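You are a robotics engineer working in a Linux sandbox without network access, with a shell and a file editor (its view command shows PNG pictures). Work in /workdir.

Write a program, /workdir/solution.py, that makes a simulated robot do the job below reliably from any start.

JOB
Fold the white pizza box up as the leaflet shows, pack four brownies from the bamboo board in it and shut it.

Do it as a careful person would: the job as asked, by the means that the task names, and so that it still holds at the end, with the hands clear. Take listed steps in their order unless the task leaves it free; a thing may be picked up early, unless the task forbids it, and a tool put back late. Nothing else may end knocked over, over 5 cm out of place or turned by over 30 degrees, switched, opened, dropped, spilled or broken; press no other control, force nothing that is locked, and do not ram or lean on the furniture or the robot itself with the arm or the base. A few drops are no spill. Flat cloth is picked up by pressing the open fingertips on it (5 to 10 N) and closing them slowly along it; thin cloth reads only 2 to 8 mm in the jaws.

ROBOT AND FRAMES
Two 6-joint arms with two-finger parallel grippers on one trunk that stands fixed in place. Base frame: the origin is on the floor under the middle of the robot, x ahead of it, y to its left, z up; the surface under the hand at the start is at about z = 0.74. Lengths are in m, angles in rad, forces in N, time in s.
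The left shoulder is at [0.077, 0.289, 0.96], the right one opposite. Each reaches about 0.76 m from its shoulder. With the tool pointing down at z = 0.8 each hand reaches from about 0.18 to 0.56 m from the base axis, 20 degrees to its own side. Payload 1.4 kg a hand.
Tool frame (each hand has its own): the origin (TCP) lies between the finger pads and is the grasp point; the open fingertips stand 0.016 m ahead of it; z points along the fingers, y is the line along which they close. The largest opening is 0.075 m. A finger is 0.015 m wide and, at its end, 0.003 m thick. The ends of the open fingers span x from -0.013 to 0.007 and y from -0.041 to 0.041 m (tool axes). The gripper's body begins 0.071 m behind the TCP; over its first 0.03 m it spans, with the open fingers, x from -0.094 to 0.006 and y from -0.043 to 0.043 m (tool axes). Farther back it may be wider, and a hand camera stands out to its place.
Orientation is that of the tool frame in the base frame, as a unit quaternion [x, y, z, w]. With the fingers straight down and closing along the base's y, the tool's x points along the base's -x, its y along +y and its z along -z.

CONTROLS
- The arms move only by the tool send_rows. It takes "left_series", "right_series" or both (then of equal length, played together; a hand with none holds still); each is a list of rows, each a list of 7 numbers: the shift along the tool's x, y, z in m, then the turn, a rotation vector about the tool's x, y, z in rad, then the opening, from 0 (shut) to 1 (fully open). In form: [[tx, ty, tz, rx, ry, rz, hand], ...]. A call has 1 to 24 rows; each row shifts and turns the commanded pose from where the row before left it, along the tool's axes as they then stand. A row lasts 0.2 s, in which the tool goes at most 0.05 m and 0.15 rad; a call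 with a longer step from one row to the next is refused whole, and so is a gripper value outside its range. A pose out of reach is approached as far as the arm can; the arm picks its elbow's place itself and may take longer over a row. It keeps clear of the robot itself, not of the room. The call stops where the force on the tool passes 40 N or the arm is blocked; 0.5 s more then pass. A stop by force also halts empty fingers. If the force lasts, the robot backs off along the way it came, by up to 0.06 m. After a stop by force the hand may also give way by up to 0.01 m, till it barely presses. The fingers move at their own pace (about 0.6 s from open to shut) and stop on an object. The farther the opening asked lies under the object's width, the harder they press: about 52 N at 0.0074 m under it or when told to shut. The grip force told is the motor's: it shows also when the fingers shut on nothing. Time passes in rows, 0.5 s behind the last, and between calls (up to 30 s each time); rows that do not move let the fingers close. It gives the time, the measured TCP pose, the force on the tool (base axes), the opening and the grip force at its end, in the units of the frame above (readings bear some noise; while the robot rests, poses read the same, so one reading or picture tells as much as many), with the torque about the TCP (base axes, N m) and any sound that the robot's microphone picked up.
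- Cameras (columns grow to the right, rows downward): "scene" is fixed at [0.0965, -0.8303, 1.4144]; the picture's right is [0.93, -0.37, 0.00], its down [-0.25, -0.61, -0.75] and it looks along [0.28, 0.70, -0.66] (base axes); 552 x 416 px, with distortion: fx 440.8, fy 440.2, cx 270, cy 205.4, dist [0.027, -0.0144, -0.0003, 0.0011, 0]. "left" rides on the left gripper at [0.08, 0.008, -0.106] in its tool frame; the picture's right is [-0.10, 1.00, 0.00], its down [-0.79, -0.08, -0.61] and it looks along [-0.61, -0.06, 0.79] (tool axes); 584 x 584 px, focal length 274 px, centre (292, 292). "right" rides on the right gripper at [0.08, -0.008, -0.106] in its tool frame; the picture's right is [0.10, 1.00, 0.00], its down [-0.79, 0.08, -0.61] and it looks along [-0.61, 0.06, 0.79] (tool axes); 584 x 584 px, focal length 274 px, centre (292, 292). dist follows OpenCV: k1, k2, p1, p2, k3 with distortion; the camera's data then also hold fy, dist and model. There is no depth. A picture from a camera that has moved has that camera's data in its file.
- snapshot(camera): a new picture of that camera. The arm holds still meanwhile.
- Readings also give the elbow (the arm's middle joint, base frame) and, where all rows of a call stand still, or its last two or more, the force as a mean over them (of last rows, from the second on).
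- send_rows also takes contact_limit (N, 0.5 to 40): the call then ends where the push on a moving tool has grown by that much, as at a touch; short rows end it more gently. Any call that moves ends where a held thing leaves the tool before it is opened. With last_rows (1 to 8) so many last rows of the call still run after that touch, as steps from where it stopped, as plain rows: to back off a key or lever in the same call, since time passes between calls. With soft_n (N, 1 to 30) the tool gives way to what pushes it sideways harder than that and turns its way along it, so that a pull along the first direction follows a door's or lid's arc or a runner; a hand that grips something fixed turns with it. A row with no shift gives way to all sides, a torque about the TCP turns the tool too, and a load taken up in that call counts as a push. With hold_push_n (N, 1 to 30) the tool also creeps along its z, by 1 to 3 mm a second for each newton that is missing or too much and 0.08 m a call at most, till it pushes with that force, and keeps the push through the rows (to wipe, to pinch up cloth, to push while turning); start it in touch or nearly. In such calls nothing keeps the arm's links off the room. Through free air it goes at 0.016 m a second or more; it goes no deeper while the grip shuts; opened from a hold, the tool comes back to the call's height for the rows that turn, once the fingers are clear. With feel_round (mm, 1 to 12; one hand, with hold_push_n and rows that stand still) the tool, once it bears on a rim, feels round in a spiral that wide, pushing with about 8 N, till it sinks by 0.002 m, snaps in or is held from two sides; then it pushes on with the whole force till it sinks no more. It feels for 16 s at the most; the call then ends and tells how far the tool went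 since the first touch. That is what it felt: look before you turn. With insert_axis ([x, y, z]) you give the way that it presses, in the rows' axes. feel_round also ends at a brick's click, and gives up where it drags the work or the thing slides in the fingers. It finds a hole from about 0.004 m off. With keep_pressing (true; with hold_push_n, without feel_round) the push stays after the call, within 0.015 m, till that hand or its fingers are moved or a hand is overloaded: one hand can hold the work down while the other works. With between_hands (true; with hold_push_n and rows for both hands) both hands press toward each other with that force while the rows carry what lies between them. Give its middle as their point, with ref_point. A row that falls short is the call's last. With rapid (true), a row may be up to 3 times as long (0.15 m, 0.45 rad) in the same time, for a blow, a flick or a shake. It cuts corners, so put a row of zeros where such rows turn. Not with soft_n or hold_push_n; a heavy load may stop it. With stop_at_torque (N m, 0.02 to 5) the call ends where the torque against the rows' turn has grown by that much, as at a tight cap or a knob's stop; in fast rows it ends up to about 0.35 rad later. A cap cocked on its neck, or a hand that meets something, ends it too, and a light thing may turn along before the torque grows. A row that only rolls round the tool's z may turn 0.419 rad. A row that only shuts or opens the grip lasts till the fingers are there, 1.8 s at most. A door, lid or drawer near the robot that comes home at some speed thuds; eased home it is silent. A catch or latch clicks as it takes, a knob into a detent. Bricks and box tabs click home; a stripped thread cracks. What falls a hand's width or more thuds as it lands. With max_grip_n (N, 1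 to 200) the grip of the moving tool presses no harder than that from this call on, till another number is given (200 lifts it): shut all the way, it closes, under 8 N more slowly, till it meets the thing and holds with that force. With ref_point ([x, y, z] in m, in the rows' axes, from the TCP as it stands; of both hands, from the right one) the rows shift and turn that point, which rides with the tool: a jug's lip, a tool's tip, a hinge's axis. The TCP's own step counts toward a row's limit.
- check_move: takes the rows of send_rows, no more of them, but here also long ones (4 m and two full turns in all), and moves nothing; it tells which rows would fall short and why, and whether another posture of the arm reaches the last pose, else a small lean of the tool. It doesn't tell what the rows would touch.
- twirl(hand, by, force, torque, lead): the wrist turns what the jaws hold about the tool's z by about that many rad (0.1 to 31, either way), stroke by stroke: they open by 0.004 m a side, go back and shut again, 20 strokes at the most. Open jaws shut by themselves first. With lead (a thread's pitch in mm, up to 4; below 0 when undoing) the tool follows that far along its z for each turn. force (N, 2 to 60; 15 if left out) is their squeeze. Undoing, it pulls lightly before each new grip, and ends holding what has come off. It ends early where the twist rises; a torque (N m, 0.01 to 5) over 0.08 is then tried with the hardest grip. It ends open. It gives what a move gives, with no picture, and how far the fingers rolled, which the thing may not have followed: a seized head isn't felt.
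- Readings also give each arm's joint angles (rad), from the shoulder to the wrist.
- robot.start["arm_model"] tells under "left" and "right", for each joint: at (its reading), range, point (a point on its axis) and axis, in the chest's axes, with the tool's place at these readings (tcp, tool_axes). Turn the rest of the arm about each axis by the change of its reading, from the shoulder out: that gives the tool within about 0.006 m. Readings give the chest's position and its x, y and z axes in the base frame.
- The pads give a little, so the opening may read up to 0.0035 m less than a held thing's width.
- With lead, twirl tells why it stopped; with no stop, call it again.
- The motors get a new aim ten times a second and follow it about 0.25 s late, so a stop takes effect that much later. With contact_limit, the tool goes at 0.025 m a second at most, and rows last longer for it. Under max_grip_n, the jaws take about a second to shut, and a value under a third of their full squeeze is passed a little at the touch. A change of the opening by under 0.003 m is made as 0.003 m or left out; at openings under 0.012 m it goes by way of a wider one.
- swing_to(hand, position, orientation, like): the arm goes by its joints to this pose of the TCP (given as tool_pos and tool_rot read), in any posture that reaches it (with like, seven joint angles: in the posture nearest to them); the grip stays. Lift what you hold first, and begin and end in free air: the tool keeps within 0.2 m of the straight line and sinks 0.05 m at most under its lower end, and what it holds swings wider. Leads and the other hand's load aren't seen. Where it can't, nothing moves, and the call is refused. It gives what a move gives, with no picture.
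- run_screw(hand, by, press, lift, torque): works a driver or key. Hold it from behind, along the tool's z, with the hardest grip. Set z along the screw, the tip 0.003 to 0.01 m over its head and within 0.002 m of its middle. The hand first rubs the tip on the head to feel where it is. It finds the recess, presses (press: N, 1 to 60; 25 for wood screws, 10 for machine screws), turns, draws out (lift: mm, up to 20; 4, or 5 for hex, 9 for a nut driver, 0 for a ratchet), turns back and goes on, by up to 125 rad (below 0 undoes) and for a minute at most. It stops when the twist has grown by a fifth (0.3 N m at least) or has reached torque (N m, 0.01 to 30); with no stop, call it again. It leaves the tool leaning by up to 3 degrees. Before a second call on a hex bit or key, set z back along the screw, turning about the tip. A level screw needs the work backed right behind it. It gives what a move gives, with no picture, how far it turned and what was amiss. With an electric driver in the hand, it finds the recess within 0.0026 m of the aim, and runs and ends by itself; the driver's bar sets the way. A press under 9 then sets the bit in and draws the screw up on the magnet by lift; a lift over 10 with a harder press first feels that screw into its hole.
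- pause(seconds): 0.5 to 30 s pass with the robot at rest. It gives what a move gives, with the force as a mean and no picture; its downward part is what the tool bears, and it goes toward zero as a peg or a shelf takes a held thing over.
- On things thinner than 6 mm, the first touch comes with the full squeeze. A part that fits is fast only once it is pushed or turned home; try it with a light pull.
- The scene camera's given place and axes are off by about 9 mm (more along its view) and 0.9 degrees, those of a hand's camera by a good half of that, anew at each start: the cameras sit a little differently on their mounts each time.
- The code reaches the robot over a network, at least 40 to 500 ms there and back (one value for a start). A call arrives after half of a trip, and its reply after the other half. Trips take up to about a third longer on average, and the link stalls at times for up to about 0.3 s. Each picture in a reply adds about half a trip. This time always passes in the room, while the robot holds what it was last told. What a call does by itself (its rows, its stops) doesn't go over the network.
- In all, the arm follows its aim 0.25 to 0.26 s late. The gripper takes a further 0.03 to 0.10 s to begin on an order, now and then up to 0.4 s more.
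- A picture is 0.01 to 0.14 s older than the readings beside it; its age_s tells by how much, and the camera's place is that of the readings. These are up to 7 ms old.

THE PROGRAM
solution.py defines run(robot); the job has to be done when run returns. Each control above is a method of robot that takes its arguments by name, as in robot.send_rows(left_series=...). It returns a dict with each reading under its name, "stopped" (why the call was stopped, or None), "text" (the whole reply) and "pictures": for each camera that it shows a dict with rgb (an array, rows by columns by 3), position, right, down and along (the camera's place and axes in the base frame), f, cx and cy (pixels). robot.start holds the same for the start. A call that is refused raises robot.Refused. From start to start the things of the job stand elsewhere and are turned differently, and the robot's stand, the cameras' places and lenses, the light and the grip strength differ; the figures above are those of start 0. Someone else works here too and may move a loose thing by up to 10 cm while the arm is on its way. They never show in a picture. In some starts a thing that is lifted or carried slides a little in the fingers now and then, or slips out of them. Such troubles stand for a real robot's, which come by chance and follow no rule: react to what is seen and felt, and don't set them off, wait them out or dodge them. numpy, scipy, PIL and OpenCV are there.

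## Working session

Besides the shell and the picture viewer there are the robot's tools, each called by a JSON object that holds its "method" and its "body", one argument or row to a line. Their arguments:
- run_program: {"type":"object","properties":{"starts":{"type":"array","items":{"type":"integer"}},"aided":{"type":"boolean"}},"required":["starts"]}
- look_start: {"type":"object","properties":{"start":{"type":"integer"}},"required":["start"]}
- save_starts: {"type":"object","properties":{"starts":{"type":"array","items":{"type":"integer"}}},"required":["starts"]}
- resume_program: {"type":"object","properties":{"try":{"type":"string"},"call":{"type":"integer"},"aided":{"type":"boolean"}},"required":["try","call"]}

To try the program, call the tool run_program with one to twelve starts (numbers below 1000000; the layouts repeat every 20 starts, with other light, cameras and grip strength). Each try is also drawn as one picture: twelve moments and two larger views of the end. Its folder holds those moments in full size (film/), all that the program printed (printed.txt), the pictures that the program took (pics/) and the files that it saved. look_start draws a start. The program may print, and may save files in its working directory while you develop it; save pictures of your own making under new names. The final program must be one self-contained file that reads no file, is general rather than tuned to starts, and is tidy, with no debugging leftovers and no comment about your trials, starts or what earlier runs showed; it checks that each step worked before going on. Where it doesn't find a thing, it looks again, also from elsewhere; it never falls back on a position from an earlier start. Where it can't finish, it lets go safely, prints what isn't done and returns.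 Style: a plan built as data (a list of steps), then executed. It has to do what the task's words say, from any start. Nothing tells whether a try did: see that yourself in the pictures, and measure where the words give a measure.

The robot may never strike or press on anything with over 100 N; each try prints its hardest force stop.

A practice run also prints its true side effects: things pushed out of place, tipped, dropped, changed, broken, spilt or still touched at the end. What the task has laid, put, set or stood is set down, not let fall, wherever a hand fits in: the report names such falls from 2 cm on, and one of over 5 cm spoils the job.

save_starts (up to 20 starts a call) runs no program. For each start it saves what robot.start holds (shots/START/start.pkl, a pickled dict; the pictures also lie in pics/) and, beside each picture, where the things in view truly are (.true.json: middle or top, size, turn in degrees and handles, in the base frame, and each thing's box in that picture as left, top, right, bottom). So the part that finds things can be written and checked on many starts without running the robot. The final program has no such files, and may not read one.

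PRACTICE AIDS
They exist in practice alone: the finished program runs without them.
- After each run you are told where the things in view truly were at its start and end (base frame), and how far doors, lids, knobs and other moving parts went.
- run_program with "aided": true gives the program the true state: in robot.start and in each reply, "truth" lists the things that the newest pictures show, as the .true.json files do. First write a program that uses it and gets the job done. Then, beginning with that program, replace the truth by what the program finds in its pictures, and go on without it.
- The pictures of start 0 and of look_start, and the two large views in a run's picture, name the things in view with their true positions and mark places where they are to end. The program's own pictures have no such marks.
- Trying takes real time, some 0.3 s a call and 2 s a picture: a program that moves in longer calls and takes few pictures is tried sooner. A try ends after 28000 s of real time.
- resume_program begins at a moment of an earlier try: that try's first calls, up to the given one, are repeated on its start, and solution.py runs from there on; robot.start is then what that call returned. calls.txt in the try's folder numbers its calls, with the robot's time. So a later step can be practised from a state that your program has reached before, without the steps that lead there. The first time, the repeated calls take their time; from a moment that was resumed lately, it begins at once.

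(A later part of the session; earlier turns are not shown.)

{"method": "resume_program", "body": {
  "try": "045_start0",
  "call": 597,
  "aided": true
}}

```text
start 0: the program ran to its end; ended at 1106 s after 164 calls; force stops 0; side effects: none; picture: runs/046_start0/film.png
truly, at the start (base frame, m): white pizza box middle [0.397, -0.187, 0.741], turned 178.0 degrees; brownie middle [0.341, 0.063, 0.762], turned -86.0 degrees; white pizza box inside top [0.397, -0.188, 0.743], turned 178.0 degrees; brownie middle [0.426, 0.071, 0.762], turned -81.0 degrees; brownie middle [0.417, 0.157, 0.762], turned -88.0 degrees; brownie middle [0.333, 0.148, 0.762], turned -79.0 degrees; bamboo board middle [0.38, 0.11, 0.746], turned -83.0 degrees; white pizza box right side middle [0.286, -0.182, 0.741], turned to 0.0 degrees (shut 90.0, open 0.0); white pizza box front wall middle [0.402, -0.071, 0.741], turned to -0.0 degrees (shut 90.0, open 0.0); white pizza box right front ear middle [0.291, -0.065, 0.741], turned to -0.0 degrees (shut 90.0, open 0.0); white pizza box back wall middle [0.392, -0.302, 0.741], turned to -0.0 degrees (shut 90.0, open 0.0); white pizza box wall top middle [0.403, -0.044, 0.741], turned to -0.0 degrees (shut 90.0, open 0.0); white pizza box right back ear middle [0.282, -0.297, 0.741], turned to 0.0 degrees (shut 90.0, open 0.0); white pizza box left side middle [0.507, -0.191, 0.741], turned to 0.0 degrees (shut 90.0, open 0.0); white pizza box inner wall middle [0.404, -0.017, 0.741], turned to 0.0 degrees (shut 90.0, open 0.0); white pizza box left front ear middle [0.512, -0.074, 0.741], turned to -0.0 degrees (shut 90.0, open 0.0)
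truly, at the end (base frame, m): white pizza box middle [0.378, -0.123, 0.741], turned -177.0 degrees; brownie middle [0.341, 0.063, 0.762], turned -86.0 degrees; white pizza box inside top [0.379, -0.124, 0.743], turned -177.0 degrees; brownie middle [0.426, 0.071, 0.762], turned -81.0 degrees; brownie middle [0.417, 0.157, 0.762], turned -88.0 degrees; brownie middle [0.333, 0.148, 0.762], turned -79.0 degrees; white pizza box lid flap middle [0.396, -0.446, 0.758], turned to 55.0 degrees (shut 90.0, open 0.0); white pizza box lid middle [0.391, -0.348, 0.741], turned to -0.0 degrees (shut 90.0, open 0.0); white pizza box left lid wing middle [0.473, -0.347, 0.76], turned to 89.5 degrees (shut 90.0, open 0.0); white pizza box right lid wing middle [0.308, -0.356, 0.76], turned to 86.8 degrees (shut 90.0, open 0.0); bamboo board middle [0.38, 0.11, 0.746], turned -83.0 degrees; white pizza box back wall middle [0.385, -0.238, 0.741], turned to 0.0 degrees (shut 90.0, open 0.0); white pizza box left back ear middle [0.443, -0.208, 0.766], turned to 89.3 degrees (shut 90.0, open 0.0); white pizza box right back ear middle [0.323, -0.214, 0.766], turned to 90.1 degrees (shut 90.0, open 0.0); white pizza box wall top middle [0.374, -0.034, 0.79], turned to 79.5 degrees (shut 90.0, open 0.0); white pizza box right front ear middle [0.316, -0.038, 0.766], turned to 89.9 degrees (shut 90.0, open 0.0)
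truly, parts that move: white pizza box right side turns from 90 (shut) to 0 (open) degrees: 0 at the start, 0 to 103.5 on the way, 88.6 at the end; white pizza box front wall turns from 90 (shut) to 0 (open) degrees: -0 at the start, -0.2 to 90.5 on the way, 89.5 at the end; white pizza box right front ear turns from 90 (shut) to 0 (open) degrees: -0 at the start, -0 to 164 on the way, 89.9 at the end; white pizza box back wall turns from 90 (shut) to 0 (open) degrees: -0 at the start, -0.2 to 0.8 on the way, 0 at the end; white pizza box wall top turns from 90 (shut) to 0 (open) degrees: -0 at the start, -0 to 80.9 on the way, 79.5 at the end; white pizza box right back ear turns from 90 (shut) to 0 (open) degrees: 0 at the start, 0 to 172 on the way, 90.1 at the end; white pizza box left side turns from 90 (shut) to 0 (open) degrees: 0 at the start, 0 to 102.9 on the way, 88.6 at the end; white pizza box inner wall turns from 90 (shut) to 0 (open) degrees: 0 at the start, 0 to 112.9 on the way, 99.4 at the end
```

```bash
cd /workdir; ./lg; cat w/base.py w/model.py w/kin.py w/ctl.py
```

```text
== fold_flat far wing 170 @2
[11] fold R(31,-235,-2) e(22,2,16) F(-2,-1,27) w62 g0 | N=89 Nf=90 Fb=90 Nb=91 Fw=84 Nw=1 F=89 Ff=90 fr=90 rim=80 in=99 box=(365,-165,2)-3t0
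[12] fold R(30,-234,-3) e(28,1,19) F(-4,-1,26) w50 g0 | Fw=105
[13] fold R(31,-234,-3) e(31,0,20) F(-5,0,27) w37 g0 | Fw=127 box=(366,-165,2)-3t0
[14] fold R(32,-234,-2) e(26,3,16) F(-4,-2,26) w26 g0 | Fw=156
[15] fold R(31,-234,-1) e(18,4,13) F(-2,-1,27) w22 g0 | Fw=168
[16] open R(35,-236,1) e(2,4,9) F(0,-1,16) w75 g0 | Fw=90
[18] up R(33,-236,82) e(-0,-2,-0) F(1,-0,-1) w75 g0 | 

== raise_side near wing @19
[29] squeeze dz2.4 t-2.6 R(-71,-236,1) e(16,3,5) F(0,-1,20) w52 g10 | 
[30] roll R(-72,-237,2) e(-0,6,6) F(-0,-4,20) w49 g13 | Nw=19
[31] roll R(-64,-239,-5) e(-16,7,17) F(-0,-1,12) w15 g0 | Nw=14 box=(365,-166,2)-3t0
[33] up R(-69,-236,46) e(0,-1,-1) F(1,-1,-1) w65 g0 | box=(368,-162,2)-2t0
[41] squeeze dz1.1 t-1.0 R(-69,-235,1) e(16,5,6) F(-1,-2,24) w52 g15 | 
[42] roll R(-71,-237,3) e(0,7,8) F(-1,-3,21) w50 g7 | Nw=32
[43] roll R(-74,-238,2) e(-25,8,25) F(2,-3,21) w36 g8 | Nw=51 box=(370,-161,2)-1t0
[45] up R(-69,-237,46) e(1,-2,-1) F(2,-0,-1) w64 g0 | Nw=23 box=(371,-159,2)-1t0
[53] squeeze dz0.9 t-1.0 R(-70,-235,1) e(15,5,6) F(0,-2,22) w49 g14 | Nw=24
[54] roll R(-71,-236,2) e(-1,7,8) F(1,-2,23) w47 g12 | Nw=42
[55] roll R(-73,-238,2) e(-24,8,26) F(1,-1,21) w34 g9 | Nw=64 box=(373,-158,2)0t0
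[57] up R(-69,-236,47) e(1,-1,-1) F(2,-1,-1) w65 g0 | Nw=31 box=(376,-156,2)1t0
[65] squeeze dz0.7 t-1.0 R(-75,-235,1) e(14,5,6) F(-0,-2,26) w41 g14 | Nw=32
[66] roll R(-77,-236,2) e(-2,7,9) F(-1,-3,26) w39 g10 | Nw=49
[67] roll R(-77,-238,3) e(-24,8,27) F(4,-2,23) w30 g7 | Nw=74 box=(377,-155,2)1t0
[69] up R(-74,-236,47) e(1,-1,-0) F(2,-1,-1) w65 g0 | Nw=37 box=(378,-153,2)2t0
[77] squeeze dz1.7 t-1.0 R(-74,-236,2) e(15,4,6) F(0,-1,22) w38 g7 | Nw=38
[78] close R(-82,-236,2) e(1,3,5) F(-3,-4,24) w22 g4 | Nw=68
[79] roll R(-78,-235,5) e(-0,0,2) F(-2,2,2) w3 g28 | Nw=97 box=(379,-152,2)2t0
[80] over R(-77,-236,7) e(0,-1,1) F(-4,0,3) w3 g27 | Nw=105 box=(381,-152,3)3t1
[82] let go R(-76,-234,7) e(-0,1,-1) F(0,-0,-1) w55 g0 | Nw=54 box=(382,-151,2)3t0
== fold_flat near wing 170 @83
[92] fold R(-37,-235,1) e(-9,9,15) F(0,-4,25) w62 g0 | Nw=87
[93] fold R(-37,-236,2) e(-17,10,22) F(2,-3,24) w51 g0 | Nw=106
[94] fold R(-37,-236,2) e(-20,10,26) F(3,-3,25) w38 g0 | Nw=126
[95] fold R(-39,-236,2) e(-15,8,17) F(4,-2,24) w26 g0 | Nw=155
[96] fold R(-39,-235,1) e(-5,8,12) F(2,-1,24) w22 g0 | Nw=167
[97] open R(-39,-235,1) e(7,3,6) F(-1,-2,20) w75 g0 | Nw=87
[99] up R(-35,-235,82) e(-2,-0,-1) F(0,-1,-2) w75 g0 | 

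== raise_side flap @100
[109] squeeze dz0.8 t-3.3 R(-3,-301,0) e(-4,5,12) F(3,-1,24) w50 g13 | box=(382,-153,2)3t0
[110] roll R(-2,-302,-1) e(-0,-6,11) F(1,-0,24) w49 g10 | flap=17
[111] roll R(-0,-305,-5) e(2,-22,18) F(3,0,15) w36 g14 | Nb=90 flap=39 box=(382,-146,2)3t0
[113] up R(0,-303,48) e(0,-2,0) F(-2,0,1) w65 g0 | flap=18 box=(382,-143,2)3t0
[121] squeeze dz1.1 t-1.0 R(-4,-298,1) e(-4,6,11) F(2,-1,25) w48 g12 | box=(382,-143,1)3t0
[122] roll R(-3,-302,-0) e(-0,-8,11) F(2,-0,24) w46 g13 | flap=36 box=(382,-143,2)3t0
[123] roll R(-1,-304,-3) e(2,-21,19) F(3,-3,17) w34 g19 | flap=58 box=(381,-137,2)3t0
[125] up R(-0,-303,47) e(-1,-2,-0) F(-3,2,1) w65 g0 | flap=27 box=(381,-136,2)3t0
[133] squeeze dz1.1 t-1.0 R(-5,-304,1) e(-5,4,11) F(2,-0,25) w40 g10 | flap=28
[134] roll R(-4,-307,-0) e(-2,-8,11) F(1,-0,24) w38 g10 | flap=44
[135] roll R(-2,-308,-2) e(0,-21,20) F(-1,-1,19) w32 g8 | Fb=89 flap=68 box=(381,-133,2)3t0
[137] up R(-1,-307,48) e(-1,-0,0) F(1,-1,-0) w65 g0 | flap=34 box=(381,-131,2)3t0
[145] squeeze dz0.5 t-1.0 R(-4,-303,1) e(-4,5,12) F(2,-1,26) w37 g9 | box=(381,-131,1)3t0
[146] roll R(-3,-307,-0) e(-1,-8,12) F(0,-1,24) w35 g7 | flap=51 box=(381,-131,2)3t0
[147] roll R(-2,-310,-2) e(0,-23,21) F(-0,-1,19) w29 g9 | flap=78 box=(381,-129,2)3t0
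[149] up R(-2,-307,48) e(-2,-1,1) F(-2,2,1) w65 g0 | flap=39 box=(380,-126,2)3t0
[157] squeeze dz1.0 t-1.0 R(-5,-292,3) e(-5,16,12) F(2,2,26) w4 g12 | flap=86
[158] close R(-4,-307,2) e(-4,-1,9) F(2,-0,21) w4 g11 | flap=90
[159] roll R(-3,-312,3) e(-3,-1,0) F(-1,0,2) w3 g24 | flap=98 box=(379,-126,2)3t0
[160] over R(-3,-309,7) e(-3,0,0) F(-1,-1,1) w2 g24 | lid=1 flap=105 box=(378,-122,2)3t0
[162] let go R(-2,-308,10) e(-2,-1,1) F(0,0,0) w55 g0 | lid=0 flap=55 box=(378,-123,1)3t0
[164] end 
import numpy as np, pickle, cv2, re
from scipy.spatial.transform import Rotation as Rot
from PIL import Image
np.set_printoptions(precision=3, suppress=True, linewidth=200)
A=np.array
def rx(d): return cv2.Rodrigues(A([np.radians(d),0,0.]))[0]
def ry(d): return cv2.Rodrigues(A([0.,np.radians(d),0]))[0]
def rz(d): return cv2.Rodrigues(A([0.,0,np.radians(d)]))[0]
def sin(d): return np.sin(np.radians(d))
def cos(d): return np.cos(np.radians(d))
DOWN=np.diag([-1.,1,-1])
def T(Rm,p):
    M=np.eye(4); M[:3,:3]=Rm; M[:3,3]=p; return M
def unit(v):
    v=A(v,float); return v/np.linalg.norm(v)
def att(face,az=0,tilt=0):
    """Fingers down, the hand's back toward `face`, then the tips swung toward `az` by `tilt`."""
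    return rz(az)@ry(-tilt)@rz(face-az)@DOWN
LOG=[]
def say(*a):
    LOG.append(' '.join(str(x) for x in a)); open('log.txt','w').write('\n'.join(LOG)+'\n')
def fmt(v,d=0): return '('+','.join(f'{k:.{d}f}' for k in v)+')'
class Stop(Exception): pass
TIP=A([3.,0,16])
def pad(side,w,z=16): return A([3.,side*w/2,z])
MODEL={'left': {'at': [0.55397, 0.2988, 0.0, 1.5879, 1.25245, 1.56696, 0.55135], 'range': [[-2.58309, 3.01942], [-1.53589, 2.05949], [0.0, 0.0], [0.03491, 3.05433], [-1.53589, 1.53589], [0.03491, 3.10669], [-2.05949, 2.05949]], 'point': [[0.06, 0.3, -0.0409], [0.077, 0.2895, 0.0], [0.077, 0.2895, 0.0], [0.1431, 0.2486, 0.2523], [0.357, 0.1163, 0.2332], [0.3907, 0.0954, 0.1593], [0.3571, 0.116, 0.1239]], 'axis': [[0.0, 0.0, -1.0], [0.5261, 0.8504, 0.0], [0.0, 0.0, 0.0], [0.5261, 0.8504, 0.0], [0.5261, 0.8504, 0.0], [0.8504, -0.5261, 0.0024], [-0.0001, 0.0045, 1.0]], 'slides': [False, False, False, False, False, False, False], 'tcp': [0.3132, 0.1156, -0.0071], 'tool_axes': [[-1.0, 0.0026, -0.0001], [0.0026, 1.0, -0.0045], [0.0001, -0.0045, -1.0]]}, 'right': {'at': [0.35465, 0.34278, 0.0, 1.53013, 1.26746, 1.56818, 0.35273], 'range': [[-2.58309, 3.01942], [-1.53589, 2.05949], [0.0, 0.0], [0.03491, 3.05433], [-1.53589, 1.53589], [0.03491, 3.10669], [-2.05949, 2.05949]], 'point': [[0.06, -0.3, -0.0409], [0.0787, -0.293, 0.0], [0.0787, -0.293, 0.0], [0.162, -0.2622, 0.2486], [0.3981, -0.1748, 0.233], [0.4352, -0.1611, 0.159], [0.3981, -0.1747, 0.1237]], 'axis': [[0.0, 0.0, 1.0], [-0.3473, 0.9378, 0.0], [0.0, 0.0, 0.0], [-0.3473, 0.9378, 0.0], [-0.3473, 0.9378, 0.0], [-0.9378, -0.3473, -0.0011], [0.0001, 0.0029, -1.0]], 'slides': [False, False, False, False, False, False, False], 'tcp': [0.3542, -0.1744, -0.0073], 'tool_axes': [[-1.0, -0.002, -0.0001], [-0.002, 1.0, 0.0029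], [0.0001, 0.0029, -1.0]]}}
CHEST=[-0.0, -0.0, 0.9599]
MOUNT={'left': [[-0.09820581628298664, -0.7862181855529459, -0.6100955518228479, 0.07368459708483853], [0.9951641747195928, -0.07880001006283076, -0.0586414850491455, 0.0072179282589480455], [-0.001970533649459201, -0.612904171237177, 0.7901547910866612, -0.10475995889353493], [0.0, 0.0, 0.0, 1.0]], 'right': [[0.09781008982551014, -0.7864665377463462, -0.609838971642187, 0.07648008401053971], [0.9952046147059256, 0.07789861217276235, 0.05915725728587574, -0.0020168722458481295], [0.0009804062195983975, -0.612700735454783, 0.7903143979308562, -0.10450345236800865], [0.0, 0.0, 0.0, 1.0]]}
class Arm:
    """Analytic kinematics from the arm model."""
    def __init__(s,model,chest):
        k=[0,1,3,4,5,6]
        s.at=A(model['at'])[k]; s.rng=A(model['range'])[k]; s.pt=A(model['point'])[k]+A(chest); s.ax=A([unit(a) for a in A(model['axis'])[k]])
        s.T0=T(A(model['tool_axes']).T,A(model['tcp'])+A(chest))
        u,_,vt=np.linalg.svd(s.T0[:3,:3]); s.T0[:3,:3]=u@vt
    def fk(s,q,jac=False):
        M=np.eye(4); pts=[]; axs=[]
        for i in range(6):
            pts.append(M[:3,:3]@s.pt[i]+M[:3,3]); axs.append(M[:3,:3]@s.ax[i])
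            Rm=cv2.Rodrigues(s.ax[i]*(q[i]-s.at[i]))[0]
            M=M@T(Rm,s.pt[i]-Rm@s.pt[i])
        M=M@s.T0
        if jac:
            axs=A(axs); pts=A(pts)
            return M,np.vstack([np.cross(axs,M[:3,3]-pts).T,axs.T]),pts
        return M
    def ik(s,P,q=None):
        q=s.at.copy() if q is None else A(q,float)
        for it in range(60):
            M,J,_=s.fk(q,True)
            e=np.r_[P[:3,3]-M[:3,3],cv2.Rodrigues(P[:3,:3]@M[:3,:3].T)[0].ravel()*0.2]
            if np.linalg.norm(e)<1e-5: break
            J[3:]*=0.2
            dq=np.linalg.solve(J.T@J+1e-5*np.eye(6),J.T@e)
            q=q+dq*min(1,0.3/np.abs(dq).max())
        margin=np.minimum(q-s.rng[:,0],s.rng[:,1]-q)
        return q,(margin.min() if np.linalg.norm(e)<1e-3 else -9)
def hand_balls(w):
    """Spheres (x, y, z, radius) round the gripper and its camera, in the tool frame."""
    b=[(-0.044,0,-0.11,0.04),(-0.044,0,-0.16,0.034),(0.085,0,-0.114,0.024),(0.03,0,-0.125,0.016)]
    for s in (-1,1):
        b+=[(x,s*(w/2+y),z,r) for x,y,z,r in ((0.001,0.001,0.011,0.005),(-0.004,0.004,-0.008,0.010),(-0.012,0.008,-0.033,0.018),(-0.02,0.01,-0.06,0.024))]
        b+=[(x,s*0.036,-0.088,0.02) for x in (-0.08,-0.044,-0.008)]+[(x,s*(w/2+0.012),-0.08,0.018) for x in (-0.078,-0.046)]
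    return A(b)
def arm_balls(arm,q,w):
    M,J,p=arm.fk(q,True); b=hand_balls(w); out=[np.c_[b[:,:3]@M[:3,:3].T+M[:3,3],b[:,3]]]; a5=J[3:,4]*np.sign(J[3:,4]@(p[4]-p[5]))
    for a,c,r,n in ((p[1],p[2],0.05,5),(p[2],p[3],0.045,7),(p[3],p[4],0.04,3),(p[4]-0.04*a5,p[4]+0.025*a5,0.04,3)):
        out.append(np.c_[np.linspace(a,c,n),np.full(n,r)])
    return np.vstack(out)
def gap(a,b):
    D=np.linalg.norm(a[:,None,:3]-b[None,:,:3],axis=2)-a[:,None,3]-b[None,:,3]
    return D.min(),np.unravel_index(D.argmin(),D.shape)
KEY={'far':'left side','near':'right side','far front ear':'left front ear','near front ear':'right front ear','far back ear':'left back ear','near back ear':'right back ear','front':'front wall','rim':'wall top','inner':'inner wall','back':'back wall','lid':'lid','far wing':'left lid wing','near wing':'right lid wing','flap':'lid flap'}
SHORT=dict(zip(KEY,'F N Ff Nf Fb Nb fr rim in bk lid Fw Nw flap'.split()))
KP=A([250,250,150,20,14,12.])
class Hand:
    hold=(DOWN,None)
    def __init__(s,g,name,M):
        s.g=g; s.name=name; s.arm=Arm(MODEL[name],CHEST); s.M=M; s.d=np.zeros(3); s.Re=np.eye(3)
        s.cmd=s.pose(); s.opening=s.width if s.width>1 else 0; s.pt=TIP
    def read(s,k): return s.g.last[s.name+'_'+k]
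    def pose(s): return T(Rot.from_quat(s.read('tool_rot')).as_matrix(),s.read('tool_pos'))
    @property
    def width(s): return s.read('width')*1000
    @property
    def q(s): return A(s.read('joint angles'))[[0,1,3,4,5,6]]
    def force(s): return s.g.B[:3,:3].T@A(s.g.last.get(s.name+'_mean force',s.read('ft_force')))
    def torque(s): return s.g.B[:3,:3].T@A(s.read('torque'))
    def true(s):
        P=s.pose(); return np.linalg.inv(s.g.B)@T(s.Re@P[:3,:3],P[:3,3]+s.d)
    def where(s,pt=TIP): return xf(s.true(),A(pt)/1000)*1000
    def at(s,Rm,p,pt=TIP,push=None):
        X=s.g.B@T(Rm,(A(p)-Rm@pt)/1000); P=T(s.Re.T@X[:3,:3],X[:3,3]-s.d); s.pt=pt
        if push is None: return P
        q,_=s.arm.ik(P,s.q); _,J,_=s.arm.fk(q,True); F=s.g.B[:3,:3]@A(push,float)
        d=J@(J.T@np.r_[F,np.cross(P[:3,:3]@pt/1000,F)]/KP)
        return T(cv2.Rodrigues(d[3:])[0]@P[:3,:3],P[:3,3]+d[:3])
    def rows(s,poses,opening=None,step=30,turn=7.5,start=None):
        """(pose, opening) for each row on the way through the poses."""
        out=[]; cur=s.cmd if start is None else start; ops=np.broadcast_to(s.opening if opening is None else opening,len(poses))
        for P,o in zip(poses,ops):
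            d=P[:3,3]-cur[:3,3]; rv=Rot.from_matrix(cur[:3,:3].T@P[:3,:3]).as_rotvec()
            n=max(1,int(np.ceil(max(np.linalg.norm(d)*1000/step,np.degrees(np.linalg.norm(rv))/turn)-1e-6)))
            out+=[(T(cur[:3,:3]@Rot.from_rotvec(rv*i/n).as_matrix(),cur[:3,3]+d*i/n),float(o)) for i in range(1,n+1)]; cur=P
        return out
    def series(s,rows):
        out=[]
        for P,o in rows:
            D=np.linalg.inv(s.cmd)@P; out.append([*map(float,D[:3,3]),*map(float,Rot.from_matrix(D[:3,:3]).as_rotvec()),float(np.clip(o/75,0,1))]); s.cmd=P; s.opening=o
        return out
    def go(s,poses,opening=None,step=30,turn=7.5,tag=None,**kw):
        if isinstance(poses,np.ndarray): poses=[poses]
        s.g.send({s:s.rows(poses,opening,step,turn)},tag,**kw)
    def grip(s,opening,force=200,tag=None,n=1): s.go([s.cmd]*n,opening,tag=tag,max_grip_n=force)
    def shift(s,d,**kw):
        P=s.cmd.copy(); P[:3,3]+=s.g.B[:3,:3]@A(d)/1000; s.go(P,**kw)
    def back(s,mm,**kw): s.go(s.cmd@T(np.eye(3),[0,0,-mm/1000]),**kw)
    def path(s,P,start):
        """Poses along the straight line in joint space to P."""
        q0=s.arm.ik(start,s.q)[0]; q1,m=s.arm.ik(P)
        if m<0: say('unreachable',s.name,fmt(P[:3,3],3),fmt(np.degrees(q1)),m); raise Stop()
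        out=[]; prev=start
        for t in np.linspace(0,1,101)[1:-1]:
            X=s.arm.fk(q0+t*(q1-q0))
            if np.linalg.norm(X[:3,3]-prev[:3,3])>0.035 or np.linalg.norm(cv2.Rodrigues(prev[:3,:3].T@X[:3,:3])[0])>0.11: out.append(X); prev=X
        return out+[P]
    def travel(s,*Ps,opening=None,**kw):
        rows=[]; cur=s.cmd
        for P in Ps: rows+=s.rows(s.path(P,cur),opening,49,8.5,cur); cur=P
        s.g.send({s:rows},**kw)
    def sync(s):
        P=s.pose(); s.g.note(s.g.r.swing_to(hand=s.name,position=P[:3,3].tolist(),orientation=Rot.from_matrix(P[:3,:3]).as_quat().tolist())); s.cmd=P
    def look(s,name=None):
        g=s.g; p=g.snap(s.name,name); X=s.true()
        r=fit(p,X@s.M,g.ang,sig=(0.004,0.03),reach=(20,14,9,6,4,3,3),pivot=X[:3,3])
        if r is None: say('  look failed'); return
        Xw=g.B@r['C']@np.linalg.inv(s.M); P=s.pose()
        if r['n']>0.6*r['of']: s.d=Xw[:3,3]-P[:3,3]; s.Re=Xw[:3,:3]@P[:3,:3].T
        if g.verbose or r['n']<0.6*r['of']: say('  look',s.name,r['n'],r['of'],fmt(r['x'][:3]*1000,1),fmt(np.degrees(r['x'][3:]),1),'sd',fmt(np.sqrt(np.diag(r['cov'])[:3])*1000,1))
    def show(s,tag=''):
        g=s.g; e=g.B[:3,:3].T@(s.pose()[:3,3]-s.cmd[:3,3])*1000
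        say(f"[{g.n}] {tag} {s.name[0].upper()}{fmt(s.where(s.pt))} e{fmt(e)} F{fmt(s.force())} w{s.width:.0f} g{s.read('grip_force'):.0f} |",g.news())
STATE=None
STATES={}
class Rig:
    verbose=False
    def __init__(g,robot):
        g.r=robot; g.n=0; g.ang={}; g.shown={}; g.truth={}; g.brownies=[]; fresh=robot.start['time']<0.1
        g.note(robot.start if fresh else robot.pause(seconds=0.5)); g.snap('scene')
        g.L,g.R=[Hand(g,h,A(MOUNT[h])) for h in ('left','right')]
        for h in (g.L,g.R):
            if fresh: h.M=calibrate_mount(robot.start['pictures'][h.name],h.pose(),h.width/1000)[0]
            elif STATE: h.__dict__.update({k:(A(v) if k!='hold' else (A(v[0]),A(v[1]))) for k,v in STATE[h.name].items()}); h.opening=float(h.opening)
            else: h.sync()
        if STATE: g.ang={**STATE['ang'],**g.ang}
    def keep(g):
        L=lambda v:np.round(v,6).tolist() if v is not None else 0
        if hasattr(g,'R'): STATES[g.n]={**{h.name:{'cmd':L(h.cmd),'d':L(h.d),'Re':L(h.Re),'M':L(h.M),'opening':L(h.opening),'hold':[L(h.hold[0]),L(h.hold[1])]} for h in (g.L,g.R)},'ang':dict(g.ang)}
    def note(g,r,moved=True):
        if moved: g.last=r
        g.n+=1; th=r.get('truth') or []; g.truth={t['name'].replace('white pizza box ',''):t for t in th}
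        g.ang.update({k:g.truth[v]['now'] for k,v in KEY.items() if v in g.truth})
        g.brownies=[t for t in th if t['name']=='brownie'] or g.brownies; g.keep()
    def box(g):
        th=g.truth; src=[];dst=[]
        for n,k,q in [('white pizza box','centre',(0,0)),('left side','pivot',(86.5,0)),('right side','pivot',(-86.5,0)),('back wall','pivot',(0,-91.5)),('front wall','pivot',(0,91.5))]:
            if n in th: src.append(A(q)/1000); dst.append(A(th[n][k]).ravel()[:2])
        if len(src)<3: return
        src=A(src)@[1,1j]; dst=A(dst)@[1,1j]; z=((dst-dst.mean())*np.conj(src-src.mean())).sum(); z/=abs(z); o=dst.mean()-z*src.mean()
        g.B=T(rz(np.degrees(np.angle(z))),[o.real,o.imag,0.74])
    def news(g):
        b=g.truth.get('white pizza box'); now={SHORT[k]:f'{v:.0f}'.replace('-0','0') for k,v in g.ang.items()}
        if b: now['box']=f"{fmt(A(b['centre'])*1000-[0,0,740])}{(b['yaw']+360)%360-180:.0f}t{b['tilt']}"
        out=' '.join(f'{k}={v}' for k,v in now.items() if v!=g.shown.get(k,'0')); g.shown.update(now); return out
    def snap(g,c,name=None):
        r=g.r.snapshot(camera=c); g.note(r,False); g.box(); p=r['pictures'][c]
        if name: pickle.dump(dict(pic=p,last={k:v for k,v in g.last.items() if k!='pictures'},truth=r.get('truth'),B=g.B,ang=dict(g.ang)),open(name+'.pkl','wb'))
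        return p
    def send(g,rows,tag=None,**kw):
        n=max(map(len,rows.values())); rows={h:r+r[-1:]*(n-len(r)) for h,r in rows.items()}
        while n:
            g.note(g.r.send_rows(**{h.name+'_series':h.series(r[:24]) for h,r in rows.items()},**kw)); text=g.last['text']; done=min(n,24)
            x=[l for l in text.split('\n') if not l.startswith(('left_','right_','chest','time','left joints','right joints','stops so'))]
            if x: say('   !',' / '.join(x)[:200])
            if g.last['stopped'] and 'left the tool' in text:
                done=int(re.search(r'row (\d+)',text)[1])-1
                for h in (g.L,g.R):
                    if h not in rows: rows[h]=[(h.cmd,h.opening)]*n
                    h.cmd=h.pose()
                lead={h:h.rows([r[done][0]],r[done][1],12,4) for h,r in rows.items()}; k=max(map(len,lead.values()))
                rows={h:lead[h]+lead[h][-1:]*(k-len(lead[h]))+r[done+1:] for h,r in rows.items()}; n+=k-done-1; continue
            if g.last['stopped'] or 'out of reach' in text:
                for h in rows: h.show(tag)
                for h in (g.L,g.R): h.cmd=h.pose()
                raise Stop()
            rows={h:r[done:] for h,r in rows.items()}; n-=done
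        if tag is not None:
            for h in rows: h.show(tag)
def run(robot):
    g=Rig(robot)
    try:
        for step in STEPS:
            g.keep(); say('==',step[0].__name__,*step[1:],f'@{g.n}'); step[0](g,*step[1:])
    except Stop: say('STOPPED')
    g.snap('scene','end'); say(f'[{g.n}] end',g.news()); pickle.dump(STATES,open('states.pkl','wb'))
```

```bash
cd /workdir; cat w/s1.py w/s2.py w/s3.py w/s4.py w/s9.py
```

```text
PARK={'left':T(att(-10),[0.30,0.17,0.95]),'right':T(att(10),[0.30,-0.36,0.97])}
def park(g,*names):
    for n in names: h=g.L if n=='L' else g.R; h.travel(PARK[h.name])
FLAPS={'far':(0,86.5,48.5,-10,90,('far',)),'near':(180,86.5,48.5,10,90,('near',)),'hook':(90,143,49.8,15,0,('rim','inner')),'flap':(-90,313.4,39.9,0,0,('flap',))}
def flap_pose(h,name):
    out,c,L,lat,face,_=FLAPS[name]
    def at(t,w,d,dz=0,F=0):
        Rt=att(face,out,t); side=-np.sign(Rt[:,1]@rz(out)[:,0])
        return h.at(Rt,rz(out)@[c-d,lat,2.8+dz],pad(side,w),[0,0,-F] if F else None)
    return at
def raise_side(g,wall,tries=7):
    h=g.R; out,c,L,lat,face,hinges=FLAPS[wall]; at=flap_pose(h,wall)
    h.travel(at(0,65,12,75),opening=65,max_grip_n=200)
    for k in range(tries):
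        a=sum(g.ang[k] for k in hinges); flat=a<3; d=12 if a<25 else 7; w0=min(75,d+L*cos(a)+(4.5 if flat else 8)); t=-3.3 if flat else -1
        h.go(at(t,w0,d,12+L*sin(a)*(k>0)),w0,max_grip_n=200); h.look(); g.snap('scene')
        h.go(at(t,w0,d,4)); h.go(at(t,w0,d,0),step=3)
        h.go(at(t,w0,d,0,10),step=4); dz=0
        s=np.linalg.norm(at(t,w0,d,0,20)[:3,3]-at(t,w0,d,0,10)[:3,3])
        dz=np.clip((h.force()[2]-13)*0.3,-2,3)
        for i in range(6):
            h.go(at(t,w0,d,dz,19),step=4)
            if not flat or 0.5+h.torque()@rz(out)[:,1]/(w0/1000*h.force()[2])>0.55: break
            t+=0.7
        h.grip(0,11,tag=f'squeeze dz{dz:.1f} t{t:.1f}')
        if a>34:
            h.go([at(t,w,d,dz,15) for w in np.linspace(h.width,12,5)],max_grip_n=14,tag='close')
            h.go([at(4,8,d-3,dz,8),at(8,3,3,0)],max_grip_n=25,tag='roll')
            if h.width<8:
                h.go(at(19,3,4,4),tag='over'); h.go(at(0,3,3,5)); h.go(at(0,55,6,6),55,max_grip_n=200,tag='let go'); break
        else:
            s=L*sin(a); wf=lambda t: d*cos(t)+np.sqrt(L*L-(s+d*sin(t))**2)
            ts=np.linspace(t,36,19)[1:]
            h.go([at(x,wf(x),d,dz,19) for x in ts[:6]],max_grip_n=11,tag='roll')
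            h.go([at(x,wf(x),d,dz,19) for x in ts[6:]],max_grip_n=9,tag='roll')
        w=h.width; t=36 if a<=34 else 8
        h.go([at(t,w,d,1),at(t,w+8,d,6)],[w,w+8],max_grip_n=200); h.go(at(0,65,d,45),65,tag='up')
    h.go(at(0,55,6,75))
STEPS=[(raise_side,'near'),(raise_side,'far'),(park,'R')]
HOME=(0.38,-0.21,0)
def hand(g,n): return g.L if n=='L' else g.R
def land(h,Rm,p,F,w=75,high=70):
    """Sets the open fingertips down on the card and presses."""
    p=A(p,float); up=A([0,0,1.]); h.travel(h.at(Rm,p-high*Rm[:,2]),opening=w,max_grip_n=200); h.go(h.at(Rm,p-25*Rm[:,2])); h.look()
    h.go(h.at(Rm,p+4*up)); h.go(h.at(Rm,p),step=3); h.go(h.at(Rm,p,push=-8*up),step=4)
    p=p+up*np.clip((h.force()[2]-10)*0.3,-2,3); h.go(h.at(Rm,p,push=-F*up),step=4,tag='land'); h.hold=(Rm,p)
def lift(h,mm=70):
    Rm,p=h.hold; X=h.true(); now=h.where(); h.go([h.at(X[:3,:3],now),h.at(X[:3,:3],now-6*Rm[:,2])],step=4); h.back(mm)
def slide(g,to=HOME):
    h=g.R; g.snap('scene'); land(h,att(0),[0,-20,2.8],10); Rm,p=h.hold; X0=h.true(); off=np.zeros(3)
    g.B=T(rz(to[2]),[to[0],to[1],0.74]); want=xf(X0,TIP/1000)*1000; turn=0
    for k in range(3):
        h.go(h.at(rz(turn)@Rm,p+off,push=[0,0,-10]),step=8,turn=2,tag='slide')
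        e=(want-h.where())*[1,1,0]; D=X0[:3,:3]@h.true()[:3,:3].T; a=np.degrees(np.arctan2(D[1,0],D[0,0]))
        if np.linalg.norm(e)<3 and abs(a)<1: break
        off+=e; turn+=a
    lift(h); g.snap('scene'); h.show('slid')
PIN={'R':('R',att(0),(5,-25),75),'L near':('L',att(-65,-65,24),(-48,25),60),'L far':('L',att(-55,-55,28),(35,45),70)}
def pin(g,name,F=20):
    n,Rm,p,w=PIN[name]; g.snap('scene'); land(hand(g,n),Rm,[*p,2.8],F,w,70)
def unpin(g,n): lift(hand(g,n),60); park(g,n)
def on_panel(g,name,uv,out=0,**ang):
    """Point of the blank (flat coordinates), `out` mm off the panel's outer face, with some hinges set otherwise."""
    return xf(panel_frames({**g.ang,**{k.replace('_',' '):v for k,v in ang.items()}})[name],A([*uv,-out])/1000)*1000
def against(h,Rm,p,n,up=18,w=0,side=0,gap=0):
    """Pose in which the finger, `up` mm above its end, touches point p while pushing along n."""
    hx,hy=3.5+0.39*up,2.5+0.33*up; k=Rm.T@n; k=k[:2]/np.linalg.norm(k[:2])
    if side: hy/=2
    c=A([7-hx,side*(w/2+hy),16-up]); return h.at(Rm,p,c+np.r_[k*(hx*abs(k[0])+hy*abs(k[1])+gap),0])
def normal(g,name,**ang): return panel_frames({**g.ang,**ang})[name][:3,2]
EAR={'far front ear':('R',att(90,70,10)),'far back ear':('R',att(-90,-60,4)),'near back ear':('R',att(-90,0,2)),'near front ear':('L',att(-88,-85,18))}
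def fold_ear(g,name):
    n,Rm=EAR[name]; h=hand(g,n); su=1 if 'far' in name else -1; sv=1 if 'front' in name else -1; wall=name.split()[0]
    outer=np.sign(Rm[0,1])*su
    def at(side,w,e,a,gap=0,up=22,dz=0,s=37):
        k={name:e,wall:a}; p=on_panel(g,name,(su*133,sv*(88.2+s)),**k)+[0,0,dz]
        return against(h,Rm,p,normal(g,name,**k)*[1,1,0],up,w,side,gap),w
    def jaws(u0,u1,v,z=26): return h.at(Rm,[su*(u0+u1)/2,sv*v,z]),u1-u0
    def path(*P,**kw): h.go([p[0] for p in P],[p[1] for p in P],**{'step':9,**kw})
    a=g.ang[wall]; e0=g.ang[name]; w=40
    h.travel(at(outer,w,e0,a,8,28,50)[0],opening=w,max_grip_n=10); h.look(); path(at(outer,w,e0,a,8,28),step=15)
    path(*[at(outer,w,e,np.interp(e,[0,20],[a,70]),0,np.interp(e,[0,45],[28,20])) for e in (0,10,20,30,45,60,75,90,105,120)],tag='in')
    path(at(outer,w,95,65,0,20),at(outer,w,70,60,4,20),at(outer,w,70,60,4,20,40),tag='off')
    a=g.ang[wall]; e0=max(g.ang[name],55)
    path(at(-outer,30,e0,a,10,25,40),at(-outer,30,e0,a,10,25),step=15)
    path(*[at(-outer,w,e,65,0,25) for w,e in ((50,75),(62,90),(66,105))],jaws(56,120,64),jaws(66,112,55),tag='in')
    path(jaws(78,110,52),jaws(88,108,50),jaws(92,106,50),tag=None); h.grip(8,14,tag='pinch')
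    path(jaws(70,112,55),jaws(56,120,64),at(-outer,64,100,60,0,25),at(-outer,55,85,60,5,25),at(-outer,55,85,60,5,25,50),tag='off',step=15); g.snap('scene'); say(g.news())
def via(g,n,face,p,az=0,tilt=0): h=hand(g,n); h.travel(h.at(att(face,az,tilt),p))
def press_in(h,at,t,w,d,F=19):
    h.go(at(t,w,d,4)); h.go(at(t,w,d,0),step=3); h.go(at(t,w,d,0,10),step=4)
    dz=np.clip((h.force()[2]-13)*0.3,-2,3); h.go(at(t,w,d,dz,F),step=4); return dz
def curl(g):
    h=g.R; at=flap_pose(h,'hook'); d=46; g.snap('scene')
    h.travel(at(-1,75,d,85),opening=75,max_grip_n=200); h.go(at(-1,75,d,60)); h.look(); dz=press_in(h,at,-1,75,d)
    for P in (((4,68),(10,63),(17,59),(25,55)),((33,52),(40,48),(42,40)),((42,32),(42,24),(42,18)),((42,13),(42,9),(42,9))):
        h.go([at(t,w,d,dz,19) for t,w in P],[w for t,w in P],turn=3,max_grip_n=30,tag='curl')
    P=((42,25),(40,45),(25,60),(10,70),(0,75)); h.go([at(t,w,d,dz,12) for t,w in P],[w for t,w in P],turn=4,max_grip_n=200,tag='open')
    h.go(at(0,75,d,4),step=4); h.go(at(0,75,d,80),tag='up'); g.snap('scene')
def front_up(g,top=90,u=-15):
    h=g.L; Rm=att(0,-90,30); side=np.sign(Rm[1,1]); g.snap('scene'); upw=-Rm[:,2]
    def at(p,dv=0,dz=0,push=None): return h.at(Rm,p+[0,dv,dz],pad(side,75),push)
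    def load(f,radial,r=50): return rx(f)@[0,-radial,7*min(f,0.38*f+8)/r]
    def lip(f): return on_panel(g,'inner',(u,146.5),front=f)-2.5*upw
    def under(f,b=13): return on_panel(g,'front',(u,139.7),front=f)-b*upw if f<60 else on_panel(g,'front',(u,139.7-b),front=f)
    h.travel(at(lip(0),10,70),opening=75,max_grip_n=200); h.go(at(lip(0),10,25)); h.look(); h.go(at(lip(0),8,3)); h.go([at(lip(0),8,-1.5),at(lip(0),-1,-1.5),at(lip(0),-1,-1,load(0,4))],step=3,tag='touch')
    h.go([at(lip(f),push=load(f,4)) for f in range(4,21,4)],step=5,tag='lift')
    h.go([at(lip(f),push=load(f,4)) for f in range(25,51,5)],step=5,tag='lift')
    if g.ang['front']<30: raise Stop()
    h.go([at(lip(f),d) for f,d in ((40,4),(30,10),(20,15))],tag='off')
    f0=g.ang['front']; b=min(13,under(f0,0)[2]-3)
    h.go([at(under(f0,b),15),at(under(f0,b),0)],step=8,tag='under')
    h.go([at(under(f,b),push=load(f,1.5)) for f in np.linspace(f0,55,7)],step=5,tag='lift')
    for f in (65,75,85,95,105): h.go(at(under(f,b),push=load(f,1.5,40)),step=5,tag='lift')
    g.snap('scene','f')
    h.go([at(under(f,b)) for f in (90,75,60,50)]+[at(under(50,b),15),at(under(50,b),15,50)],tag='off')
def hold_near(g,v=25):
    h=g.L; Rm=att(-90,-90,20); side=np.sign(Rm[0,1]); g.snap('scene')
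    def at(w,dz=0,d=5,F=0): return h.at(Rm,[d-86.5,v,2.8+dz],pad(side,w),[0,0,-F])
    h.travel(at(50,75),opening=50,max_grip_n=200); h.go(at(50,45)); h.look(); h.go(at(50,3),step=15,tag='at')
    h.go([at(w,2,d) for w,d in ((42,5),(34,4),(26,4),(18,3),(10,2),(3,1.4))],[42,34,26,18,10,0],max_grip_n=20,tag='pinch'); h.grip(0,20,tag='pinch')
    h.go(at(3,0,1.4,8),tag='press')
def drop_near(g,v=25):
    h=g.L; Rm=att(-90,-90,20); side=np.sign(Rm[0,1])
    def at(w,dz=0,d=5,F=0): return h.at(Rm,[d-86.5,v,2.8+dz],pad(side,w),[0,0,-F])
    h.go([at(3,3,1.4),at(24,4,12)],[0,24],max_grip_n=200,tag='let go'); h.go(at(24,85,12),step=20,tag='up')
def press_ears(g,lean=42,s=20,F=28):
    h=g.R; Rm=att(-90,90,lean); w=60; side=np.sign(Rm[0,1]); ear='far back ear'
    pt=A([-0.5-0.65*s,side*(w/2+3+0.36*s),16-s])
    def at(a,dz=0,f=0): p=on_panel(g,ear,(127.5,-135.2),-1.4,far=a); return h.at(Rm,[p[0],-90,p[2]+dz],pt,[0,0,-f])
    a0=g.ang['far']
    h.travel(at(a0,40),opening=w,max_grip_n=200); h.look('e0'); h.go([at(a0,10),at(a0,0)],step=8,tag='at')
    h.go(at(a0,0,5),step=4,tag='touch')
    for A_ in ((56,60,65),(70,75,80),(85,90,90)): h.go([at(a,0,5+(a-52)*0.15) for a in A_],step=5,tag='in')
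    P=h.at(Rm,[0,-90,42],pt*[1,0,1],[0,0,-F]); h.go(P,step=5,tag='press'); g.snap('right','e1'); g.snap('scene','e2')
def roll_over(g,u=-30):
    h=g.L; R0=att(0,0,22); side=np.sign(R0[1,1]); g.snap('scene')
    def corner(f):
        p=on_panel(g,'front',(u,139.7),front=f); q=on_panel(g,'rim',(u,146.5),front=f); return p if p[1]>q[1] else q
    def up(f,gap=0,dz=0,push=None): return h.at(R0,corner(f)+[0,gap,dz],pad(side,75,16-11),push)
    def load(f,radial=2,r=50): return rx(f)@[0,-radial,7*min(f,0.38*f+8)/r]
    def at(z,t,w,Fv=7,Fz=1.5,v=93): return h.at(rx(-t)@R0,[u,v,z],pad(side,w),[0,-Fv,-Fz]),w
    def path(*P,**kw): h.go([p[0] for p in P],[p[1] for p in P],**{'step':5,'turn':4,**kw})
    f0=g.ang['front']
    h.travel(up(f0,6,80),opening=75,max_grip_n=200); h.look()
    h.go([up(f0,6),up(f0,0)],step=12,tag='behind')
    h.go([up(f,push=load(f)) for f in np.linspace(f0,70,6)],step=5,tag='lift')
    h.go([up(f,push=load(f)) for f in (75,80,85,90,90)],step=5,tag='lift'); g.snap('scene','f')
    path(at(40,10,75),at(40,25,75),at(40,40,75),tag='tilt')
    path(at(40,40,62),at(40,40,52),at(40,40,52),tag='over',max_grip_n=30); g.snap('scene','r0')
    path(at(40,30,49),at(40,20,46,6,2),tag='roll')
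    path(at(40,10,44,5,3),at(39,0,42,4,4),tag='roll'); g.snap('scene','r1')
    path(at(30,0,37,3,5),at(22,0,29,3,5),tag='roll')
    path(at(16,0,20,2,5),at(14,0,15,2,5),tag='roll'); g.snap('scene','r2')
    path(at(13,0,9,1,3),at(13,0,9,1,3),tag='roll',max_grip_n=12); h.grip(0,12,tag='click'); g.snap('scene','r3')
def seat(g,u=66):
    h=g.R; X=h.true(); now=h.where(); h.go([h.at(X[:3,:3],now),h.at(X[:3,:3],now+[0,0,8])],step=5,tag='off'); h.shift([0,-10,45]); g.snap('scene')
    Rm=att(-70,145,15)
    def at(z,F=0): return h.at(Rm,[u,86.5,z],TIP,[0,0,-F])
    h.travel(h.at(Rm,[95,-40,80]),h.at(Rm,[85,40,75]),at(72),opening=0,max_grip_n=10); h.look('s0'); h.go([at(58),at(53)],step=5,tag='at')
    for F in (6,12,18,24,30): h.go(at(52-F/12,F),step=3,tag='press')
    g.snap('right','s1'); say(g.news())
    h.go([at(52),at(58)],step=4,tag='off'); h.go(at(80))
    g.L.go([g.L.cmd]*2,22,max_grip_n=200,tag='ease'); g.snap('left'); say(g.news())
def sync(g,n): hand(g,n).sync()
FLAPS.update({'far wing':(0,81.2,41.2,-235,-90,('far wing',)),'near wing':(180,81.2,41.2,235,-90,('near wing',))})
def up(g,n,mm=80,w=None): hand(g,n).shift([0,0,mm],opening=w)
def fold_flat(g,name,top=160,d=48,r=26):
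    h=g.R; at=flap_pose(h,name); g.snap('scene'); a0=g.ang[name]
    def tw(a):
        x,z=d+r*cos(a)+1.4*sin(a),r*sin(a)-1.4*cos(a)-1.4; return np.degrees(np.arctan2(z,x)),np.hypot(x,z)
    h.travel(at(0,75,d,70),opening=75,max_grip_n=200); h.go(at(0,75,d,45)); h.look(); dz=press_in(h,at,-1,75,d)
    P=[(6,74),(12,72)]+[tw(a) for a in np.arange(70,top+1,10)]
    for i in range(0,len(P),3): h.go([at(t,w,d,dz,19) for t,w in P[i:i+3]],[w for t,w in P[i:i+3]],turn=3,max_grip_n=30,tag='fold')
    P=P[-2::-2]+[(0,75)]; h.go([at(t,w,d,dz,12) for t,w in P],[w for t,w in P],turn=4,max_grip_n=200,tag='open')
    h.go(at(0,75,d,4),step=4); h.go(at(0,75,d,80),tag='up'); g.snap('scene'); say(g.news())
```

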